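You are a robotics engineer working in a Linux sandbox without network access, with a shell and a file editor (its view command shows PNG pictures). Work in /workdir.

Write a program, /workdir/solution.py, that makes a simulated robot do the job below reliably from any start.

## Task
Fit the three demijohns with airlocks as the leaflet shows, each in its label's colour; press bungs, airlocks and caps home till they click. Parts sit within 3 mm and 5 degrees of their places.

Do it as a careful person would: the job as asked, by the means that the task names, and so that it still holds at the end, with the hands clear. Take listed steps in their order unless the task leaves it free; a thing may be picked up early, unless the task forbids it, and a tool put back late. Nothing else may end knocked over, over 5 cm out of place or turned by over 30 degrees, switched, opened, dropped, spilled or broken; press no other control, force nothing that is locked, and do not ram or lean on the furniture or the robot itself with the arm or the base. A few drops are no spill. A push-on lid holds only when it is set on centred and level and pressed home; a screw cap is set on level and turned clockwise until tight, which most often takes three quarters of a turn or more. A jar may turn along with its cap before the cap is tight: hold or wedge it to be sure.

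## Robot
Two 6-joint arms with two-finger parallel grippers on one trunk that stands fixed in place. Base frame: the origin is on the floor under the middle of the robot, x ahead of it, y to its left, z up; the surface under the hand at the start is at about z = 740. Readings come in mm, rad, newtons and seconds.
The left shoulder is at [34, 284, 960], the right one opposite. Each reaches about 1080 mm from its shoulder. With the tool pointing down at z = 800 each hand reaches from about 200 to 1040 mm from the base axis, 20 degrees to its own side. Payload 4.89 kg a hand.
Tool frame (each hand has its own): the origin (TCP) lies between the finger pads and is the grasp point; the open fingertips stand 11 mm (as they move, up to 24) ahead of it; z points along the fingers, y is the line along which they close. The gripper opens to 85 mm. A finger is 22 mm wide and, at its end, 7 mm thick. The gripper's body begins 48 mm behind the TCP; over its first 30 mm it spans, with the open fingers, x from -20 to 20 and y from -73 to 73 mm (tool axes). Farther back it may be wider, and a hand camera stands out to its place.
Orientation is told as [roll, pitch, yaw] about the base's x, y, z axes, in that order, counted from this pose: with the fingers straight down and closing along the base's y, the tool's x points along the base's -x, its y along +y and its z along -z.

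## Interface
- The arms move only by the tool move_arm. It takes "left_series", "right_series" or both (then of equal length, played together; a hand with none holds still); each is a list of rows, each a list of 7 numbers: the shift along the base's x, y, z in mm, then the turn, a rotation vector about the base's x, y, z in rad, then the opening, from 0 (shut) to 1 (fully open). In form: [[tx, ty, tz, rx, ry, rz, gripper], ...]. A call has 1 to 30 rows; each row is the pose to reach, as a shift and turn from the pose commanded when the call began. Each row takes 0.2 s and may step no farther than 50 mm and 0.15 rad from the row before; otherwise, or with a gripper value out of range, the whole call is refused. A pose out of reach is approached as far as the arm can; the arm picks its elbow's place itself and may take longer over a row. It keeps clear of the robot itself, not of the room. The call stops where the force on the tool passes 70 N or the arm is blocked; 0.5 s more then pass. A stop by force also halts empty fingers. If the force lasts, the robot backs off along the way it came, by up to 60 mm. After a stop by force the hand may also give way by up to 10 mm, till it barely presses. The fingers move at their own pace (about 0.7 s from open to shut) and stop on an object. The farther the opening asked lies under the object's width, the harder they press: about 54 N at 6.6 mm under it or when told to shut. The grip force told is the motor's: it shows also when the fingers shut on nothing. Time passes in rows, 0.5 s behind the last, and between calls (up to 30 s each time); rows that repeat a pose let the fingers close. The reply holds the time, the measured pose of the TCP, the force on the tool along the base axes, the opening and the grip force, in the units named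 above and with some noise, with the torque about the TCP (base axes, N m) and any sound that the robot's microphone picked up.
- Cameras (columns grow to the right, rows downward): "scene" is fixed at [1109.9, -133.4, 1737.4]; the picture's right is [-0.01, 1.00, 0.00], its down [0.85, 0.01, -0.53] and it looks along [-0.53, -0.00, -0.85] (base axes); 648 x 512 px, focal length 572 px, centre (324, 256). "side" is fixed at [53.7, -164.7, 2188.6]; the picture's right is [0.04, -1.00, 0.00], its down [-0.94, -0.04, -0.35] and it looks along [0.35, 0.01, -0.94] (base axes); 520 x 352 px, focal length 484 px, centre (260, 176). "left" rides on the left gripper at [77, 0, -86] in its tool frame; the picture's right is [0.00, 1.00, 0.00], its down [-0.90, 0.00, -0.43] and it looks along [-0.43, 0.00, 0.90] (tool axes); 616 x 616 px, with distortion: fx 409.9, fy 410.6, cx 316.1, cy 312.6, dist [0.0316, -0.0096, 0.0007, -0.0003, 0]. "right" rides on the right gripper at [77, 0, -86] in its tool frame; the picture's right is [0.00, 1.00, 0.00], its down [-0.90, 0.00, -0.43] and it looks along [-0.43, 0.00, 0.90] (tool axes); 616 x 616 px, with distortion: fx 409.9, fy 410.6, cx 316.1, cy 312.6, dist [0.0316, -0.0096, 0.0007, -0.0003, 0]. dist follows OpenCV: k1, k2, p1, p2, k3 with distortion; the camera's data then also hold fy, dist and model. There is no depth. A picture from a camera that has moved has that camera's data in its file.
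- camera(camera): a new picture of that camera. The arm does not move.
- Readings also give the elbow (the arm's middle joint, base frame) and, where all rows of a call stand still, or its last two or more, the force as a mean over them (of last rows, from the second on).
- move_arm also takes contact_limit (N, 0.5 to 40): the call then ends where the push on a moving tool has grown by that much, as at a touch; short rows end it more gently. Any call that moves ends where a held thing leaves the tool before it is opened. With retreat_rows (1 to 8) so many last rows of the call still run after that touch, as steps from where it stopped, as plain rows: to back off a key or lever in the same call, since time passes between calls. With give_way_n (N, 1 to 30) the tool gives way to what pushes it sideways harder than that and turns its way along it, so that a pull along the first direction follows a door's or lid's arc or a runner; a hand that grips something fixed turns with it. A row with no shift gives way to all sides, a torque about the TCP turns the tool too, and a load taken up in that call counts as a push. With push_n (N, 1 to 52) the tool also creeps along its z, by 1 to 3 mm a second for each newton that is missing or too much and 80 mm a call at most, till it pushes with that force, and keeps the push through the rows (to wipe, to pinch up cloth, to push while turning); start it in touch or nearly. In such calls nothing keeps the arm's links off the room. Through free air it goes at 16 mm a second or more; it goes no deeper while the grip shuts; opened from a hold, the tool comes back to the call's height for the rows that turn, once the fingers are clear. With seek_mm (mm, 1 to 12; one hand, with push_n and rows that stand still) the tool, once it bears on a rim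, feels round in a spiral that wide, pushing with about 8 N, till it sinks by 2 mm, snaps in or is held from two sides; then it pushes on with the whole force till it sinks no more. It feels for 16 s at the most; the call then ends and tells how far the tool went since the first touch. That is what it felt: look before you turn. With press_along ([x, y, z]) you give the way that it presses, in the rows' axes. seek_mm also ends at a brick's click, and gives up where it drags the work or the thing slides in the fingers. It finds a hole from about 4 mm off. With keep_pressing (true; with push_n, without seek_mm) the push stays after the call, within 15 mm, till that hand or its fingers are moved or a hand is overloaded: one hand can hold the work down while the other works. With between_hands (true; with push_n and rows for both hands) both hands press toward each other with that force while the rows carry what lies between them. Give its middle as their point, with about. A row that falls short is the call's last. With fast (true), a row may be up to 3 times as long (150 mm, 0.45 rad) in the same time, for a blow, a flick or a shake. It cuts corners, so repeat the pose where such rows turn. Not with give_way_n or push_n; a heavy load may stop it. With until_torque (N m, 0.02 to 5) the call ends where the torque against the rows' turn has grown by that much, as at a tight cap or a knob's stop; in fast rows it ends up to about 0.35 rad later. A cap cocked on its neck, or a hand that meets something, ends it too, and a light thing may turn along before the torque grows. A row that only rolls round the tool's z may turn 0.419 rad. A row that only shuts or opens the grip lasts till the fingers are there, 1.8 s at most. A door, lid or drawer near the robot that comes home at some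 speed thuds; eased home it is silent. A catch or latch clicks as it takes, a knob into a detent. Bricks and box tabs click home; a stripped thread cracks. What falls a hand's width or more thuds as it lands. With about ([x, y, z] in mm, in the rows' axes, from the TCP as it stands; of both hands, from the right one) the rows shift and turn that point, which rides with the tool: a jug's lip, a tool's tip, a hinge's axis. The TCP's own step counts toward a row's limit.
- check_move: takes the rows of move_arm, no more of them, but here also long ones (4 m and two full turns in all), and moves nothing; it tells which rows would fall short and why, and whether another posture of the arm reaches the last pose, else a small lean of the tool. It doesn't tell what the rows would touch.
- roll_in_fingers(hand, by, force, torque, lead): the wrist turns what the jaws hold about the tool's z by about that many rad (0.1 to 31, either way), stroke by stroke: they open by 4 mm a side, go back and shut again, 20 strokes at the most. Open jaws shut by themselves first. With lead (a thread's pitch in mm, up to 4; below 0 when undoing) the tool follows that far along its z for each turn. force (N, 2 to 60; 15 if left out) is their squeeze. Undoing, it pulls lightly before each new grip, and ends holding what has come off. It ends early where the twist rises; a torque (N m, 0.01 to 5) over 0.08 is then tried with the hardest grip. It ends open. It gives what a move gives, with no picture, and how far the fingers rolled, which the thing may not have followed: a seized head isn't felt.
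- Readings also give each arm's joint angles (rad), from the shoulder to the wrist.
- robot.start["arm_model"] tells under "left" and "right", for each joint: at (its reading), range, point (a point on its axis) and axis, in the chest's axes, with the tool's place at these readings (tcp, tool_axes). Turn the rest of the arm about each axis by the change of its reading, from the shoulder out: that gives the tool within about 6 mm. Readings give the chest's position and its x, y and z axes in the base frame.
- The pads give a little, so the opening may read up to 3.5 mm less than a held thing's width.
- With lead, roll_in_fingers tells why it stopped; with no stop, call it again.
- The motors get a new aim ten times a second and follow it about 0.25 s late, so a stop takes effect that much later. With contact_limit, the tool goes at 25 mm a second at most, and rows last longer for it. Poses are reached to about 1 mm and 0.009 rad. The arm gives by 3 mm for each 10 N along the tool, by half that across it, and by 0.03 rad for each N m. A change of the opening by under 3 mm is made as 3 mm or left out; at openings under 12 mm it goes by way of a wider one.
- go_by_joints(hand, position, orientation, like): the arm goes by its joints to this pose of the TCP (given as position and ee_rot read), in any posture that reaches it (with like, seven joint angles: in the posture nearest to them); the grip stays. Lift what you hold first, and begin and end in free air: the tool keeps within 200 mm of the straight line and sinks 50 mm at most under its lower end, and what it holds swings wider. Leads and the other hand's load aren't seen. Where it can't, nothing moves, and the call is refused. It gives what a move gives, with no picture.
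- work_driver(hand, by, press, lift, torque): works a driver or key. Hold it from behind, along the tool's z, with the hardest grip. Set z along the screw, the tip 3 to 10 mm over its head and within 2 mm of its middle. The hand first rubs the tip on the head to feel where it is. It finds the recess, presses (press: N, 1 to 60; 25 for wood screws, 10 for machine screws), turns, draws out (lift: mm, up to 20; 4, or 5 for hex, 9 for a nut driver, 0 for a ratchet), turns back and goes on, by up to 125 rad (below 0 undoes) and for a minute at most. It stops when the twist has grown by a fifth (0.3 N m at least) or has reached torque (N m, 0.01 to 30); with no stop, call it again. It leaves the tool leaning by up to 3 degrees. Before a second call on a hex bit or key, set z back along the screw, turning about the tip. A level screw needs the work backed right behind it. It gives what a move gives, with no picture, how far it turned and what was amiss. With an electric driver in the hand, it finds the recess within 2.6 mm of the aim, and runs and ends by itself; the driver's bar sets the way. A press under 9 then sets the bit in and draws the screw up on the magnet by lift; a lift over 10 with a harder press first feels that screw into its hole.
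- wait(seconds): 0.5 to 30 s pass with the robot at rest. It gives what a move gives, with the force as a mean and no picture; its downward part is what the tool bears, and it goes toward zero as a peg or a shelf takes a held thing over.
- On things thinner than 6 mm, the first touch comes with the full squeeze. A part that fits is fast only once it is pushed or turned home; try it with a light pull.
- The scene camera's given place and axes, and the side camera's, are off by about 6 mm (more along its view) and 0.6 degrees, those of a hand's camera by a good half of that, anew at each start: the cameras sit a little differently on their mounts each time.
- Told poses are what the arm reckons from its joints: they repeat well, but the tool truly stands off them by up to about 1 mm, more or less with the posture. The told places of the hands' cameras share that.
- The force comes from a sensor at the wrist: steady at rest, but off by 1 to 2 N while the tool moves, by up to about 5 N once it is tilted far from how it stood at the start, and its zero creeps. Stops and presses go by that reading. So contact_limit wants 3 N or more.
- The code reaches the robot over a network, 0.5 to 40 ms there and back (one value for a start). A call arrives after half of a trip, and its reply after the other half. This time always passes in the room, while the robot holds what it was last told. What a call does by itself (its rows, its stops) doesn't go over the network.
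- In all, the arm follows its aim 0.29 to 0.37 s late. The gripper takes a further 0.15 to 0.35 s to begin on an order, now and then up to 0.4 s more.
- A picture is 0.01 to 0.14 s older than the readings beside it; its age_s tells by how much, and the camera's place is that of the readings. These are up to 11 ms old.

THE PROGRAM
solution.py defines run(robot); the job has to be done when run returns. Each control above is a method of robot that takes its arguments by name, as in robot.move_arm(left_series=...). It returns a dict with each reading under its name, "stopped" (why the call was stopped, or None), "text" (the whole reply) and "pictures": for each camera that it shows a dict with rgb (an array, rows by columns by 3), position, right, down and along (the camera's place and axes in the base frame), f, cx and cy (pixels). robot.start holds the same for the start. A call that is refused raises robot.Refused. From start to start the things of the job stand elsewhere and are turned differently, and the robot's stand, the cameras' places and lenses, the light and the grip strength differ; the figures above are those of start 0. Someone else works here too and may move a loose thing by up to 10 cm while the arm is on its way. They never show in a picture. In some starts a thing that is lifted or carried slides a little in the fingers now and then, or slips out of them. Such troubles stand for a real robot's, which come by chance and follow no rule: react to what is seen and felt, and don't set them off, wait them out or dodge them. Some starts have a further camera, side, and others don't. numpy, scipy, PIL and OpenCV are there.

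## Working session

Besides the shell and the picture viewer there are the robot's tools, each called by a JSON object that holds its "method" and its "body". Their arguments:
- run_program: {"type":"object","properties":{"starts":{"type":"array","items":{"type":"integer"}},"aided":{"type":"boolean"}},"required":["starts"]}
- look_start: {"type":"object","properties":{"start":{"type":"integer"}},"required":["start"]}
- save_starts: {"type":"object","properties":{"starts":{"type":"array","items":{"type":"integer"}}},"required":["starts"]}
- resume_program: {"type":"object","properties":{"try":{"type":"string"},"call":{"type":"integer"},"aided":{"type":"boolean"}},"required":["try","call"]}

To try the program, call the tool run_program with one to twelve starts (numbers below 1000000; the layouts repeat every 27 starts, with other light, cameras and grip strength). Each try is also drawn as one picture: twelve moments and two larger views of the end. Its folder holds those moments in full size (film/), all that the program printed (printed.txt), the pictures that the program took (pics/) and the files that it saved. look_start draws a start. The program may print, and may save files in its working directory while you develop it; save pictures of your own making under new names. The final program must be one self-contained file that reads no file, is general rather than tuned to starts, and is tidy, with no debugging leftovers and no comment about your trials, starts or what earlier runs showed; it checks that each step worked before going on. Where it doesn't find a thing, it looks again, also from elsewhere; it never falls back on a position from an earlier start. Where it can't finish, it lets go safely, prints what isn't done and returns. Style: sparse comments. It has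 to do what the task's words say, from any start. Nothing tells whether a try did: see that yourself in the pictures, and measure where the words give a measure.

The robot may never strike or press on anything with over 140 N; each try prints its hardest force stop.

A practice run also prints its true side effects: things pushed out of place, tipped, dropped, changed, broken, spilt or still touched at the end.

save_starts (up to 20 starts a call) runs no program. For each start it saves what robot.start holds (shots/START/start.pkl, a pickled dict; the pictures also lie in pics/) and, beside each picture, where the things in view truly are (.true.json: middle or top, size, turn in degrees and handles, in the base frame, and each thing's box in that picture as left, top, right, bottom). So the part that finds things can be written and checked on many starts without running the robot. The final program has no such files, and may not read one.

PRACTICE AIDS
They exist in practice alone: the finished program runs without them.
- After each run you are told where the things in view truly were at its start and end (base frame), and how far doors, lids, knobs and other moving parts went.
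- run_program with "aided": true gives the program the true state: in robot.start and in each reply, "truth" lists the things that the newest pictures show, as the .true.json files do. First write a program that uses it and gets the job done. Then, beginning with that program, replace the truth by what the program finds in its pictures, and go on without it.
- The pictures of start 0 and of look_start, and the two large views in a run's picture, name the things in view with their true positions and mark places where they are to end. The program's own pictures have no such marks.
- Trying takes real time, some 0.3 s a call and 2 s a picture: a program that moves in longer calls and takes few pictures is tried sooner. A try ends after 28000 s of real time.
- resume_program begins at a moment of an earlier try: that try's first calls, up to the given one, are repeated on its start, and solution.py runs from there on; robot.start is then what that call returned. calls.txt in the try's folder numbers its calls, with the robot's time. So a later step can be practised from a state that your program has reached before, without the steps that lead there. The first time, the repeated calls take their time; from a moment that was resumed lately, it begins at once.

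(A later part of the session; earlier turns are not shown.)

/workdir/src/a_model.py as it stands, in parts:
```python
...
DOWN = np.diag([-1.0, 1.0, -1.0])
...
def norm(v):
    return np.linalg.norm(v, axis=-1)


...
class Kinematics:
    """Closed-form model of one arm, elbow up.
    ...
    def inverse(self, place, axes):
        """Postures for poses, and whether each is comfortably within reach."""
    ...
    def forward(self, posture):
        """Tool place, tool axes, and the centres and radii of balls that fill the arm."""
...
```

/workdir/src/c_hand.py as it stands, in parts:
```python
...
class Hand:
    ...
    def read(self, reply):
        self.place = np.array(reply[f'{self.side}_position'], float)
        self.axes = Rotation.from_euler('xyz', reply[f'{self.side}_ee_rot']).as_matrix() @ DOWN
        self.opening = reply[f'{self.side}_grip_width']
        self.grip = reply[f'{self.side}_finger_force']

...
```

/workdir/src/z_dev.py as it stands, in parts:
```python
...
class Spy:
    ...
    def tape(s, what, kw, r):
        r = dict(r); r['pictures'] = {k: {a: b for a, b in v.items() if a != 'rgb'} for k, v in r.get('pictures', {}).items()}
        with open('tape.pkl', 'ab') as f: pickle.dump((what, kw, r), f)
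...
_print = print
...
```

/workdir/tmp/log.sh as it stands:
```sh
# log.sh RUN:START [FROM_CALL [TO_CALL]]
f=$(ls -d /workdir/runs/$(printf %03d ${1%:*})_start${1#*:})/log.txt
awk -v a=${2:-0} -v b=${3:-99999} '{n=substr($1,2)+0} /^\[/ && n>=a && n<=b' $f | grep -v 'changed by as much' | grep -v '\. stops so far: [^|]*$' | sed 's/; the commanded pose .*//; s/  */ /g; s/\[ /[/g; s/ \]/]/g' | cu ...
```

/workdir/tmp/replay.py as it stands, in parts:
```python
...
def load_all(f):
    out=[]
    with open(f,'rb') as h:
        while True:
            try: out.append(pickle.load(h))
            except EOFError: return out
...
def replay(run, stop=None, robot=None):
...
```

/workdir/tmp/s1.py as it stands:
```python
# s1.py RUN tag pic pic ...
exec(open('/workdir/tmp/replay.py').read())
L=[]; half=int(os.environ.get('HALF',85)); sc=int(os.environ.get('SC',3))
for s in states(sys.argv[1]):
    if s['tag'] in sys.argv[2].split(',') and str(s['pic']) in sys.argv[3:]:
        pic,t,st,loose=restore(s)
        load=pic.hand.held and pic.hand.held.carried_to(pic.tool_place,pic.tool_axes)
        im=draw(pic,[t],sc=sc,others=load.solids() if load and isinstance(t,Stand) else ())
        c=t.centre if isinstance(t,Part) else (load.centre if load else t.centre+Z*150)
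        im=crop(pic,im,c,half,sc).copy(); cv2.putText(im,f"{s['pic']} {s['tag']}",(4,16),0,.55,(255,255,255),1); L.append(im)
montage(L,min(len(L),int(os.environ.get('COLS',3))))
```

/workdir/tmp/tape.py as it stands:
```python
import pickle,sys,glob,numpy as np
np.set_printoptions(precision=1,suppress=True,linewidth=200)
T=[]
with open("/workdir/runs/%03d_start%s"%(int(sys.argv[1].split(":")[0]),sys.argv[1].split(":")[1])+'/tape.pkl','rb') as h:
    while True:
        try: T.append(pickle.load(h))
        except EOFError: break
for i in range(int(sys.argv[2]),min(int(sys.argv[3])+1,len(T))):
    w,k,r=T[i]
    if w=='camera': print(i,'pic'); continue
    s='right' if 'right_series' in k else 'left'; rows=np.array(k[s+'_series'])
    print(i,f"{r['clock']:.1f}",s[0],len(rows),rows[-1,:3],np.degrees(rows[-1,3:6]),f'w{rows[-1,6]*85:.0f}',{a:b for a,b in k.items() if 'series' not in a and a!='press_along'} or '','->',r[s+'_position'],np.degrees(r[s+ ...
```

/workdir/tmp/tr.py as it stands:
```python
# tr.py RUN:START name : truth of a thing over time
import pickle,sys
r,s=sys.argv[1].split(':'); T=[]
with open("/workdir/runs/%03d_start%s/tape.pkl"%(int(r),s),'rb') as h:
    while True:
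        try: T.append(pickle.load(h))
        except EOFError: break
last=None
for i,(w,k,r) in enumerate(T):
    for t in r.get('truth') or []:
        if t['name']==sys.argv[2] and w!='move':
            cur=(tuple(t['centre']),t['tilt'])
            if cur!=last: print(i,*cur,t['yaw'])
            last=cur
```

```bash
cd /workdir && bash tmp/log.sh 20:9 325 400 | grep -v " stand \| hold \|mouth\|aimed" | cut -c1-185 | head -50
```

```text
[328 p87 737s] relief white float 0.023 dist 359 err [-2.9 1.7 4.5] tilt 0/90
[332 p88 750s] grasp right [545.1 -150.3 787.3] hover [0. 0. 255.] z [0. 0. -10.] x [-5. -8.7 0.] gap 20 held [0. 0. 31.8] fits err [-2.9 1.7 4.5] tilt 0/90
[334 p89 761s] at grasp 0.10/156 0.56 [546. -148.4 755.5] err [-2. 3.6 4.5] tilt 0/90
[334 p89 761s] !!! Trying again: the white float is not between the fingers
[339 p91 780s] relief white float 0.021 dist 359 err [-3.1 1.7 4.5] tilt 0/90
[343 p92 794s] grasp right [544.9 -150.3 787.3] hover [0. 0. 255.] z [0. 0. -10.] x [-10. 0. 0.] gap 23 held [0. 0. 31.8] fits err [-3.1 1.7 4.5] tilt 0/90
[345 p93 804s] at grasp 0.17/156 0.66 [546.5 -150.2 755.5] err [-1.5 1.8 4.5] tilt 0/90
[345 p93 804s] !!! Trying again: the white float is not between the fingers
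[350 p95 825s] relief white float 0.020 dist 349 err [-3.1 1.5 4.5] tilt 0/90
[355 p96 841s] grasp right [544.9 -150.5 787.3] hover [0. 0. 255.] z [0. 0. -10.] x [7.1 -7.1 0.] gap 22 held [0. 0. 31.8] fits err [-3.1 1.5 4.5] tilt 0/90
[357 p97 852s] at grasp 0.38/156 0.82 [547.7 -153. 755.5] err [-0.3 -1. 4.5] tilt 0/90
[357 p97 852s] relief white float 0.035 dist 126 err [-0.3 -1. 4.5] tilt 0/90
[359 p97 854s] !!! Trying again: the white float is not in the fingers
[365 p99 876s] relief white float 0.021 dist 359 err [-3. 1.6 4.5] tilt 0/90
[369 p100 891s] grasp right [545. -150.4 787.3] hover [0. 0. 255.] z [0. 0. -10.] x [5. 8.7 0.] gap 18 held [0. 0. 31.8] fits err [-3. 1.6 4.5] tilt 0/90
[371 p101 902s] at grasp 0.19/156 0.6 [544.1 -150.5 755.5] err [-3.9 1.5 4.5] tilt 0/90
[371 p101 902s] !!! Trying again: the white float is not between the fingers
[376 p103 922s] relief white float 0.022 dist 359 err [-2.8 1.4 4.5] tilt 0/90
[382 p105 943s] relief white float 0.021 dist 349 err [-2.9 1.5 4.5] tilt 0/90
[388 p107 965s] relief white float 0.019 dist 349 err [-3. 1.5 4.5] tilt 0/90
[391 p108 976s] !!! Trying again: things keep changing
[395 p110 983s] grasp right [545. -150.5 787.3] hover [0. 0. 255.] z [0. 0. -10.] x [0. 10. 0.] gap 10 held [0. 0. 31.8] fits err [-3. 1.5 4.5] tilt 0/90
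[397 p111 994s] at grasp 0.18/156 0.63 [544.9 -151.5 755.5] err [-3.1 0.5 4.5] tilt 0/90
[397 p111 994s] !!! Trying again: the white float is not between the fingers
[400 p112 1009s] !!! Not done: red float, yellow float, blue float, red cap, yellow cap, blue cap
[400 p112 1009s] !!! calls 400 pics 112 clock 1009 real 975 in robot 746
```

```bash
cd /workdir && HALF=50 SC=4 COLS=4 python tmp/s1.py 20:9 "relief,at grasp" 87 89 93 99 && bash tmp/log.sh 20:7 425 502 | grep -v " stand \| hold \|mouth\|aimed" | cut -c1-185 | head -40
```

```text
[425 p107 939s] grasp right [821.8 -235.2 766.3] hover [0. 0. 265.] z [-1.3 -4.8 -8.7] x [2.2 8.4 -5.] gap 20 held [5. 0. 15.3] err [0.9 0.6 0.5] tilt 180/180
[427 p108 950s] at grasp 0.94/146 0.94 [820.7 -238.6 750.5] err [0.7 0.4 0.5] tilt 180/180
[427 p108 950s] relief yellow cap 0.152 dist 119 err [0.7 0.4 0.5] tilt 180/180
[434 p109 967s] !!! Trying again: the right hand fell short
[439 p111 977s] . heard: thud | stopped in row 9 (right hand): the held thing left the tool
[439 p111 977s] !!! Trying again: the yellow cap is not in the fingers
[445 p114 985s] grasp right [414.6 -79.5 765.8] hover [0. 0. 105.] z [0. 0. -10.] x [-7.1 -7.1 0.] gap 43 held [0. 0. 15.3] fits err [-0.4 0.5 0.5] tilt 0/0
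[447 p115 990s] at grasp 0.85/189 1.0 [414.4 -79.4 750.5] err [-0.6 0.6 0.5] tilt 0/0
[451 p115 998s] . heard: thud | stopped in row 14 (right hand): the held thing left the tool
[451 p115 998s] !!! Trying again: the yellow cap is not in the fingers
[452 p116 998s] relief yellow cap 0.022 dist 421 err [-3.1 2.1 -8.5] tilt 0/24
[454 p117 1003s] relief yellow cap 0.009 dist 390 err [8.8 0.7 -8.5] tilt 0/24
[455 p117 1007s] grasp right [588.4 -148.9 768.5] hover [-125. 0. 251.5] z [5. 0. -8.7] x [-8.7 0. -5.] gap 8 held [6. 0. 17.3] fits err [-3.1 2.1 -8.5] tilt 0/24
[457 p118 1019s] at grasp 0.21/166 0.61 [591.8 -148.6 750.5] err [-3.2 2.4 -8.5] tilt 0/24
[457 p118 1019s] !!! Trying again: the yellow cap is not between the fingers
[459 p119 1030s] relief yellow cap 0.005 dist 364 err [5.3 0.7 -8.5] tilt 0/24
[463 p120 1082s] grasp right [593. -150.9 764.9] hover [-133.8 -11.7 169.4] z [7. 0.6 -7.1] x [7. 0.6 7.1] gap 3 held [-5. 0. 15.3] err [5.3 0.7 -8.5] tilt 0/24
[464 p120 1092s] !!! Trying again: something is in the way of the yellow cap
[466 p121 1104s] relief yellow cap 0.004 dist 402 err [-1.5 1. -8.5] tilt 0/24
[472 p123 1126s] found left 0.68/739 [671. -239.2] -0.1 err [1. 0.8] -0.1
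[474 p124 1143s] relief yellow cap 0.007 dist 406 err [6.1 0.8 -8.5] tilt 0/24
[477 p125 1155s] grasp left [588.3 -151.4 764.9] hover [-127.3 0. 162.3] z [7.1 0. -7.1] x [-7.1 0. -7.1] gap 7 held [5. 0. 15.3] err [0.6 -0.4 -8.5] tilt 0/24
[479 p126 1164s] at grasp 0.29/164 0.77 [600.8 -152. 750.5] err [5.8 -1. -8.5] tilt 0/24
[479 p126 1164s] !!! Trying again: the yellow cap is not between the fingers
[481 p127 1176s] relief yellow cap 0.005 dist 360 err [7.8 0.3 -8.5] tilt 0/24
[485 p129 1204s] !!! Trying again: there is no free grasp of the yellow cap
[489 p131 1235s] relief yellow cap 0.005 dist 317 err [6.4 2.4 -8.5] tilt 0/24
[491 p132 1256s] relief yellow cap 0.005 dist 336 err [4.2 1.8 -8.5] tilt 0/24
[493 p133 1277s] relief yellow cap 0.005 dist 318 err [6.2 2.2 -8.5] tilt 0/24
[495 p134 1298s] relief yellow cap 0.005 dist 337 err [4.2 1.8 -8.5] tilt 0/24
[497 p135 1319s] relief yellow cap 0.005 dist 318 err [6.5 2.1 -8.5] tilt 0/24
[499 p136 1339s] relief yellow cap 0.005 dist 337 err [4.2 1.9 -8.5] tilt 0/24
[499 p136 1339s] !!! Trying again: things keep changing
[500 p137 1339s] relief yellow cap 0.005 dist 337 err [4.2 2.1 -8.5] tilt 0/24
[502 p137 1349s] !!! Not done: red cap, yellow cap
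[502 p137 1349s] !!! calls 502 pics 137 clock 1349 real 1495 in robot 1022
```

View /workdir/tmp/a.jpg

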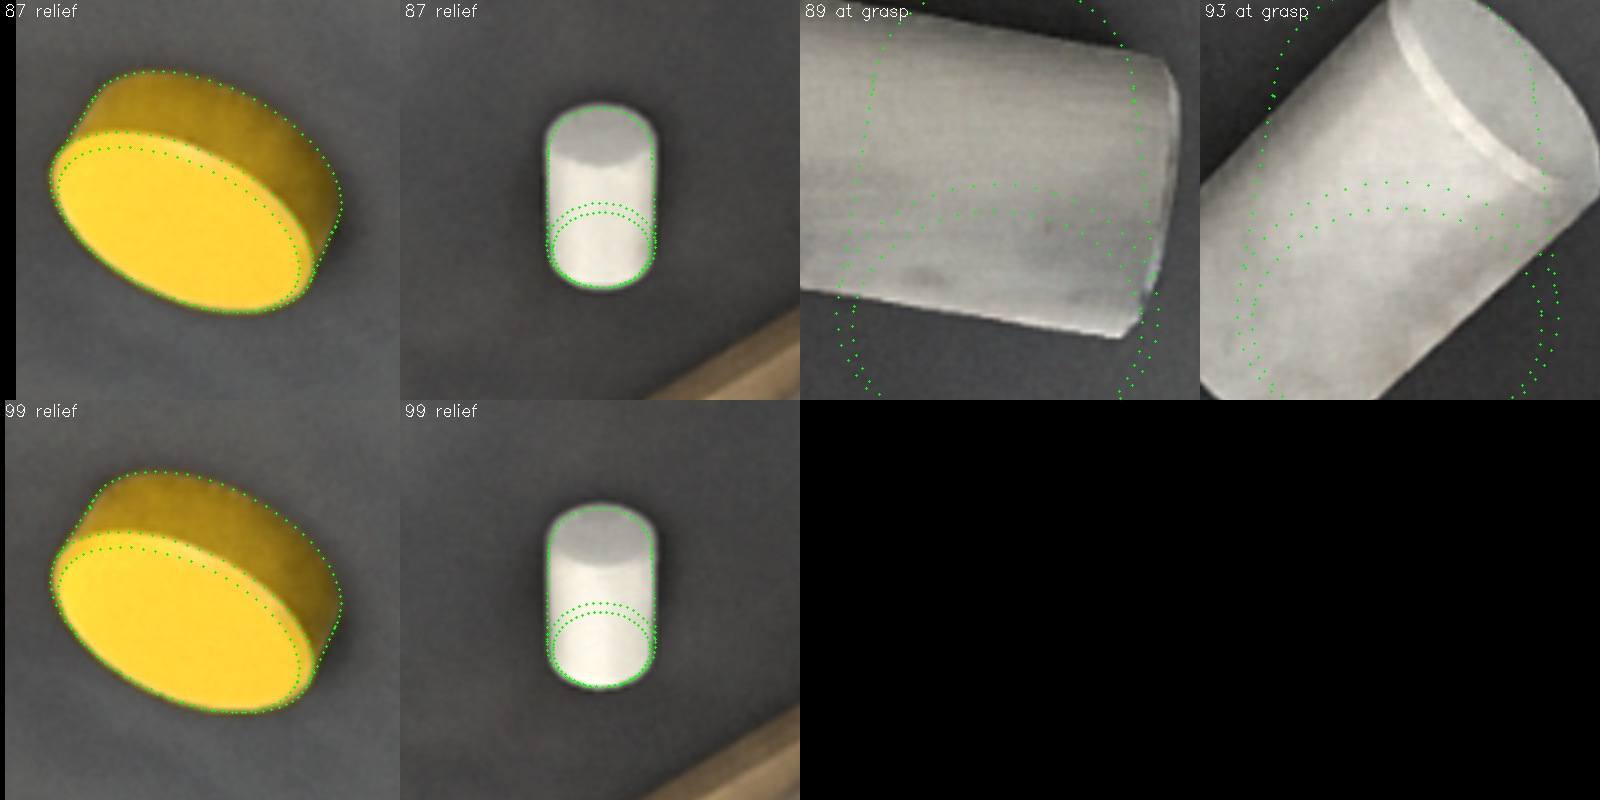

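```bash
cd /workdir && grep -h "DROP\|thud" runs/020_start7/log.txt | cut -c1-150; bash tmp/log.sh 20:7 400 452 | grep -v " stand " | cut -c1-185 | head -34; python tmp/tape.py 20:7 428 451 | cut -c1-190
```

```text
[60 p22 178s] DROP blue collar row 9 of 18 at [ 722.4 -179.9  994.7]
[61 p22 182s]    . heard: thud
[95 p31 289s]    . heard: thud | stopped in row 9 (right hand): the held thing left the tool; the commanded pose is now the measured one
[252 p64 572s] DROP blue airlock row 2 of 4 at [ 628.4 -728.6  871. ]
[253 p64 575s]    . heard: thud
[307 p76 686s] DROP red airlock row 16 of 19 at [ 600.8 -137.  1062.3]
[308 p76 691s]    . heard: thud
[418 p104 926s] DROP yellow cap row 4 of 7 at [ 681.3 -242.1 1067.6]
[419 p104 929s]    . heard: thud
[439 p111 977s]    . heard: thud | stopped in row 9 (right hand): the held thing left the tool; the commanded pose is now the measured one
[451 p115 998s]    . heard: thud | stopped in row 14 (right hand): the held thing left the tool; the commanded pose is now the measured one
[401 p101 889s] hold 0.82/182 moved [-0. 1.1 0.8] 0.0deg err [0.1 0.9 -0.5] tilt 0/1 w 45.2 61.7
[402 p101 891s] seat right [669.6 -360. 992.2] hover [0.2 -0.1 76.] z [-0. 0. -10.] x [-8.7 5. 0.1] gap 36 held [-0.1 1.1 16.7] 
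[404 p102 893s] hold 0.84/182 moved [-0.1 0. 0.2] 0.0deg err [0.1 0.9 -1.] tilt 0/1 w 45.2 61.7
[404 p102 893s] mouth right 0.68/228 [670.2 -239.3] 0.0 err [0.2 0.7] 0.0
[404 p102 893s] aimed off [0.1 0.2 25.4]
[405 p102 896s] descended 1.0 0.9 7.0 F [0.8, 0.2, 1.6] w 45.2 61.5
[406 p102 898s] . heard: snap
[407 p102 900s] pushed -0.5 click F [1.7, 1.5, 4.0] w 45.2 60.9
[410 p102 904s] ===== cap yellow real 971 in robot 727
[413 p103 909s] grasp right [805.3 -344.5 768.1] hover [30.3 -8.1 272.9] z [-2.5 0.7 -9.7] x [-9.3 2.5 2.6] gap 22 held [-5. 0. 16.8] fits 
[415 p104 920s] at grasp 0.80/185 1.0 [806.2 -344.5 750.5] 
[418 p104 926s] DROP yellow cap row 4 of 7 at [681.3 -242.1 1067.6]
[419 p104 929s] . heard: thud
[419 p104 929s] !!! Trying again: the yellow cap is not in the fingers
[422 p106 932s] relief yellow cap 0.102 dist 384 err [0.9 0.6 0.5] tilt 0/180
[425 p107 939s] grasp right [821.8 -235.2 766.3] hover [0. 0. 265.] z [-1.3 -4.8 -8.7] x [2.2 8.4 -5.] gap 20 held [5. 0. 15.3] err [0.9 0.6 0.5] tilt 180/180
[427 p108 950s] at grasp 0.94/146 0.94 [820.7 -238.6 750.5] err [0.7 0.4 0.5] tilt 180/180
[427 p108 950s] relief yellow cap 0.152 dist 119 err [0.7 0.4 0.5] tilt 180/180
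[433 p109 966s] hold 0.82/128 moved [0.6 1.1 2.9] 0.0deg err [1.8 -1.7 -1.3] tilt 90/94 w 44.8 60.5
[434 p109 967s] !!! Trying again: the right hand fell short
[435 p110 967s] hold 0.79/129 moved [-0.2 -0. 0.3] 0.0deg err [1.5 -2.2 -1.4] tilt 90/94 w 44.8 60.5
[438 p111 974s] hold 0.82/129 moved [-0.1 -0. 0.3] 0.0deg err [-2.1 2.5 -1.3] tilt 90/94 w 44.8 60.5
[439 p111 977s] . heard: thud | stopped in row 9 (right hand): the held thing left the tool
[439 p111 977s] !!! Trying again: the yellow cap is not in the fingers
[445 p114 985s] grasp right [414.6 -79.5 765.8] hover [0. 0. 105.] z [0. 0. -10.] x [-7.1 -7.1 0.] gap 43 held [0. 0. 15.3] fits err [-0.4 0.5 0.5] tilt 0/0
[447 p115 990s] at grasp 0.85/189 1.0 [414.4 -79.4 750.5] err [-0.6 0.6 0.5] tilt 0/0
[451 p115 998s] . heard: thud | stopped in row 14 (right hand): the held thing left the tool
[451 p115 998s] !!! Trying again: the yellow cap is not in the fingers
[452 p116 998s] relief yellow cap 0.022 dist 421 err [-3.1 2.1 -8.5] tilt 0/24
428 952.5 r 1 [0. 0. 0.] [0. 0. 0.] w37  -> [821.9, -235.4, 766.2] [  -0.2  -30.1 -104.9] F [-0.7, -1.3, 1.6] 44.8 61.7  
429 953.7 r 3 [ 0.   0.  35.1] [0. 0. 0.] w37  -> [821.8, -235.5, 800.6] [  -0.2  -30.1 -104.9] F [-0.7, -1.3, 0.4] 44.8 61.2  
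430 956.5 r 11 [ -0.    0.3 230.7] [ 0.  -0.2  0. ] w37  -> [821.7, -235.4, 1031.8] [   0.   -30.1 -104.9] F [-0.6, -1.2, 0.9] 44.8 61.2  
431 960.7 r 17 [-187.4  204.1    8.6] [-10.6  67.5 103. ] w37  -> [634.4, -31.2, 1039.9] [-45.8   8.3  18.9] F [-0.1, -1.6, 0.4] 44.8 61.4  
432 966.1 r 24 [-222.3   76.5 -219.4] [-44.5  69.   79.7] w37  -> [411.5, 45.6, 821.1] [ 28.1  56.5 161.1] F [0.9, 0.3, -0.3] 44.8 60.5  
433 pic
434 967.2 r 3 [-56.1  47.5   0. ] [-0.  -0.1  7. ] w37  -> [395.6, 59.6, 821.3] [ 28.1  56.5 163.3] F [0.9, 0.5, -0.5] 44.8 60.5  
435 pic
436 972.1 r 19 [ -21.8 -152.3  176. ] [  21.2   -0.3 -119.7] w37  -> [374.4, -92.6, 997.4] [22.9 39.2 38.5] F [-2.2, -1.8, -0.1] 44.8 60.6  
437 974.5 r 9 [140.5  30.6  41.1] [ -0.7  18.4 -53.8] w37  -> [515.4, -62.5, 1038.3] [ 27.8  56.9 -12.4] F [-0.8, -0.3, -3.6] 44.8 60.5  
438 pic
439 977.1 r 19 [-125.7  -23.8 -119.5] [  4.6 -20.2 122.4] w37  -> [373.8, -97.9, 996.8] [22.4 39.1 39.5] F [-1.3, -1.7, 0.2] 36.8 0.6 STOP 
440 pic
441 979.7 r 8 [ 26.2 -52.1  93.2] [ 10.  -43.1  12.9] w85  -> [399.7, -149.9, 1090.8] [ 0.  -0.2 45.2] F [1.2, 0.6, -0.3] 84.8 0.0  
442 pic
443 983.6 r 11 [  15.    70.8 -220. ] [-0.1  0.1 -0.2] w60  -> [415.7, -78.9, 870.2] [ 0.   0.2 44.7] F [1.0, 0.9, 0.1] 60.0 0.1  
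444 pic
445 985.2 r 2 [-1.1 -0.6  0.6] [ 0.2 -0.2  0.3] w60  -> [413.8, -79.0, 870.5] [ 0.   0.1 45.2] F [0.7, 0.6, 0.2] 60.0 0.0  
446 990.0 r 5 [   0.8   -0.5 -104.7] [0. 0. 0.] w60 {'contact_limit': 7.0} -> [414.2, -79.9, 766.3] [ 0.   0.2 45.2] F [0.8, 0.0, 0.4] 60.0 0.0  
447 pic
448 992.1 r 1 [0. 0. 0.] [0. 0. 0.] w37  -> [414.2, -79.8, 766.7] [ 0.1  0.1 45.2] F [1.2, 0.3, 2.3] 45.5 62.0  
449 993.3 r 3 [ 0.   0.  34.1] [0. 0. 0.] w37  -> [414.1, -80.0, 800.4] [ 0.   0.2 45.2] F [1.1, 0.3, -0.6] 45.5 61.7  
450 994.7 r 4 [ 0.5  0.5 70.4] [ 0.2 -0.2 -0.2] w37  -> [414.8, -79.0, 870.3] [ 0.1 -0.3 45.2] F [0.9, 0.5, -0.5] 45.5 62.0  
451 998.3 r 16 [ 254.4 -161.8  197. ] [-0.4  0.3 -0.2] w37  -> [636.0, -207.1, 1074.1] [-0.2  0.3 44.9] F [0.8, 0.2, -0.3] 37.5 0.0 STOP 
```

```bash
cd /workdir && bash tmp/log.sh 20:11 225 300 | grep -v " stand \| hold \|mouth\|aimed" | cut -c1-185 | head -14; python tmp/tr.py 20:11 'yellow airlock' | tail -3; grep -h "DROP" runs/020_start2/log.txt | cut -c1-150; cat tmp/pics.py
```

```text
[226 p56 467s] ===== airlock yellow real 518 in robot 381
[229 p57 475s] grasp right [894.9 -387.7 771.9] hover [0. 0. 255.] z [-0. 0. -10.] x [-5.6 8.3 0.] gap 18 held [10. 0. 12.9] fits err [0.3 0.6 0.] tilt 90/90
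[231 p58 486s] at grasp 0.85/175 0.66 [888.9 -379.9 759.] err [-0.1 0.1 0.] tilt 90/90
[234 p58 492s] DROP yellow airlock row 18 of 24 at [628.3 -238.6 1126.3]
[235 p58 498s] . heard: thud
[235 p58 498s] !!! Trying again: the yellow airlock is not in the fingers
[274 p74 589s] !!! Trying again: the yellow airlock is not on the table
[280 p76 603s] touched 0.0 -3.6 F [0.2, -0.6, 1.1] w 24.2 0.0
[280 p76 603s] pressed -3.6 F [0.2, -0.6, 1.1] w 24.2 0.0
[282 p76 605s] !!! Trying again: the yellow airlock is not home
0 (889.0, -380.0, 759.0) 90 123.0
237 (622.0, -239.0, 774.0) 0 178.0
[49 p18 153s] DROP blue collar row 5 of 8 at [536.4 -56.5 956.9]
[273 p70 626s] DROP red airlock row 0 of 3 at [ 866.1 -429.9  803.4]
[381 p98 857s] DROP yellow cap row 9 of 11 at [ 669.2 -139.8 1066.9]
# pics.py RUN:START n n n (picture numbers as in the log)
import sys,glob,os,cv2,numpy as np
r,s=sys.argv[1].split(':'); d="/workdir/runs/%03d_start%s"%(int(r),s)
F=[f for f in sorted(glob.glob(d+'/pics/*.png'),key=lambda f:int(os.path.basename(f).split('_')[0])) if not os.path.basename(f).startswith('000')]
sz=int(os.environ.get('SZ',500)); L=[]
for n in sys.argv[2:]:
    im=cv2.resize(cv2.imread(F[int(n)-1]),(sz,sz),interpolation=cv2.INTER_AREA); cv2.putText(im,n,(5,20),0,.7,(0,255,0),2); L.append(im)
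c=min(len(L),int(os.environ.get('COLS',3)))
while len(L)%c: L.append(L[0]*0)
cv2.imwrite('/workdir/tmp/a.jpg',np.vstack([np.hstack(L[i:i+c]) for i in range(0,len(L),c)]),[1,92])
```

View /workdir/runs/020_start11/film.png

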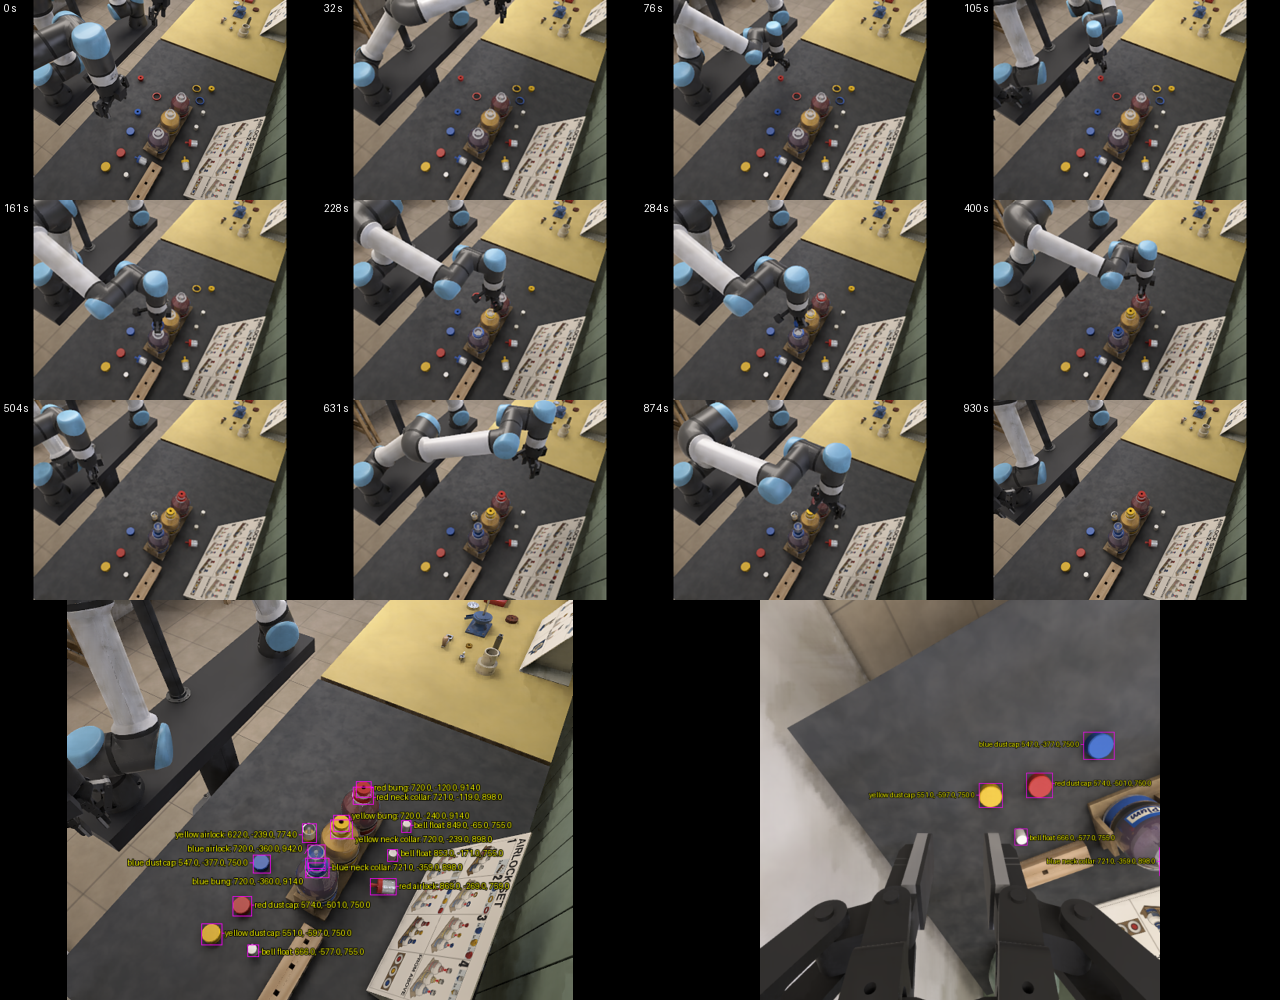

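```bash
cd /workdir && python - <<'EOF'
exec(open('/workdir/tmp/replay.py').read())
for d in sorted(glob.glob('runs/020_*')+glob.glob('runs/015_*')):
    T=load_all(d+'/tape.pkl'); n=0
    for i,(w,k,r) in enumerate(T):
        L=[l for l in r.get('text','').split('\n') if 'out of reach' in l]
        if L and n<2:
            n+=1; s=L[0].split()[0]; _print(d,i,L[0][52:],r[s+'_position'],np.degrees(r[s+'_ee_rot']),r[s+'_joint angles'])
EOF
grep -h "straight" runs/020_start5/log.txt | cut -c1-200; python tmp/tape.py 20:5 1 500 | grep -A1 "push_n': [25]" | cut -c1-200 | head -12
```

```text
runs/020_start10 410  can: row 4 (row 4: the arm would meet the other arm; short by 15.0 mm and 0.0 rad) [322.7, -419.2, 799.1] [ 0.11 -0.23 29.97] [1.115, 1.152, 0.0, 0.653, 1.805, 1.574, 1.639]
runs/020_start10 415  can: row 4 (row 4: the arm would meet the other arm; short by 14.0 mm and 0.0 rad) [323.2, -418.7, 797.9] [-0.11  0.11 60.1 ] [1.114, 1.148, 0.0, 0.667, 1.819, 1.571, 2.162]
runs/020_start6 142 m can: row 4 (row 4: the arm would meet the other arm; short by 19.0 mm and 0.0 rad) [319.0, 349.6, 807.1] [  0.29  -4.3  -30.31] [1.103, 0.948, 0.0, 1.042, 1.991, 1.648, 1.632]
runs/020_start6 145 m can: row 2 (row 2: the arm would meet the other arm; short by 2.0 mm and 0.087 rad) [318.3, 350.0, 819.7] [ -0.63  -4.81 -21.6 ] [1.107, 0.939, 0.0, 1.026, 1.962, 1.656, 1.485]
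runs/020_start7 434 m can: row 1 (row 1: the arm would meet the other arm; short by 15.0 mm and 0.017 rad) [395.6, 59.6, 821.3] [ 28.07  56.49 163.29] [1.07, 0.761, 0.0, 1.588, 1.785, 2.527, -1.215]
[491 p122 1125s] straight blue cap 0.71/190 off [ 0.3 -0.2  0. ] bare 0.91/335 [ 770.6 -189.6] 0.1 err [0.6 0.4] 0.1 err [ 1.1  0.2 -0.5] tilt 0/0
[494 p123 1128s] straight yellow cap 0.72/189 off [ 0.5 -0.3  0. ] bare 0.89/407 [ 770.9 -189.8] 0.1 err [0.9 0.2] 0.1 err [ 1.4 -0.1 -0.5] tilt 0/0
[497 p124 1131s] straight red cap 0.72/190 off [0.7 0.1 0. ] bare 0.91/298 [ 770.7 -189.9] 0.1 err [0.7 0.1] 0.1 err [ 1.2  0.1 -0.5] tilt 0/0
214 533.7 r 5 [0. 0. 0.] [0. 0. 0.] w30 {'push_n': 20} -> [770.0, -309.9, 943.2] [-0.1 -0.4 30. ] F [-2.0, 2.0, 18.1] 37.6 52.7  
215 535.5 r 5 [0. 0. 0.] [0. 0. 0.] w30 {'push_n': 4} -> [770.1, -309.9, 943.2] [-0.1 -0.3 30. ] F [-0.2, 2.5, 4.4] 37.6 53.1  
--
224 552.4 r 5 [0. 0. 0.] [0. 0. 0.] w24 {'push_n': 52} -> [770.6, -308.9, 951.9] [-0.3 -0.5 30.1] F [-7.7, 0.3, 46.8] 23.2 3.8  snap
225 553.9 r 5 [0. 0. 0.] [0. 0. 0.] w24 {'push_n': 4} -> [770.8, -308.9, 952.0] [-0.1  0.  30.1] F [0.4, -0.2, 0.9] 22.8 0.0 STOP 
--
244 592.2 l 5 [0. 0. 0.] [0. 0. 0.] w30 {'push_n': 20} -> [770.8, -189.5, 945.0] [  0.2 -15.6 -30.2] F [0.6, -0.6, 16.6] 36.9 53.0  
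245 593.9 l 5 [0. 0. 0.] [0. 0. 0.] w30 {'push_n': 4} -> [770.9, -189.5, 945.0] [  0.2 -15.3 -30.2] F [1.4, -1.2, 3.2] 36.9 52.0  
--
256 619.4 r 5 [0. 0. 0.] [0. 0. 0.] w24 {'push_n': 52} -> [771.1, -190.0, 952.1] [  0.   -0.5 -30.3] F [-5.5, -2.1, 45.7] 23.6 4.8  snap
257 621.1 r 5 [0. 0. 0.] [0. 0. 0.] w24 {'push_n': 4} -> [771.0, -190.3, 952.2] [  0.   -0.2 -30.3] F [-0.2, -1.0, 4.4] 22.8 1.8  
--
```

```bash
cd /workdir && python - <<'EOF'
exec(open('/workdir/tmp/replay.py').read())
np.set_printoptions(precision=2)
for run,i,side in (('020_start7',434,'right'),):
    T=load_all(f'runs/{run}/tape.pkl'); st=T[0][2]; r=T[i][2]
    A={s:Kinematics(st['arm_model'][s],np.array(st['chest position'])) for s in ('left','right')}
    B={}
    for s in A:
        p=np.array(r[s+'_position']); ax=Rotation.from_euler('xyz',r[s+'_ee_rot']).as_matrix()@DOWN
        q,ok=A[s].inverse(p,ax); B[s]=A[s].forward(q)[2:]; _print(s,q,ok)
    o='left' if side=='right' else 'right'
    D=norm(B[side][0][:,None]-B[o][0])-B[side][1][:,None]-B[o][1]
    k=np.unravel_index(D.argmin(),D.shape); _print(D.min(),k,B[side][0][k[0]],B[o][0][k[1]])
EOF
```

```text
left [ 0.81 -0.32  1.79 -0.   -0.    0.36] True
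right [ 1.07  0.76  1.59 -0.56 -0.96 -1.22] True
27.47967554032553 (np.int64(38), np.int64(0)) [246.44 233.1  948.91] [160.26 325.02 959.9 ]
```

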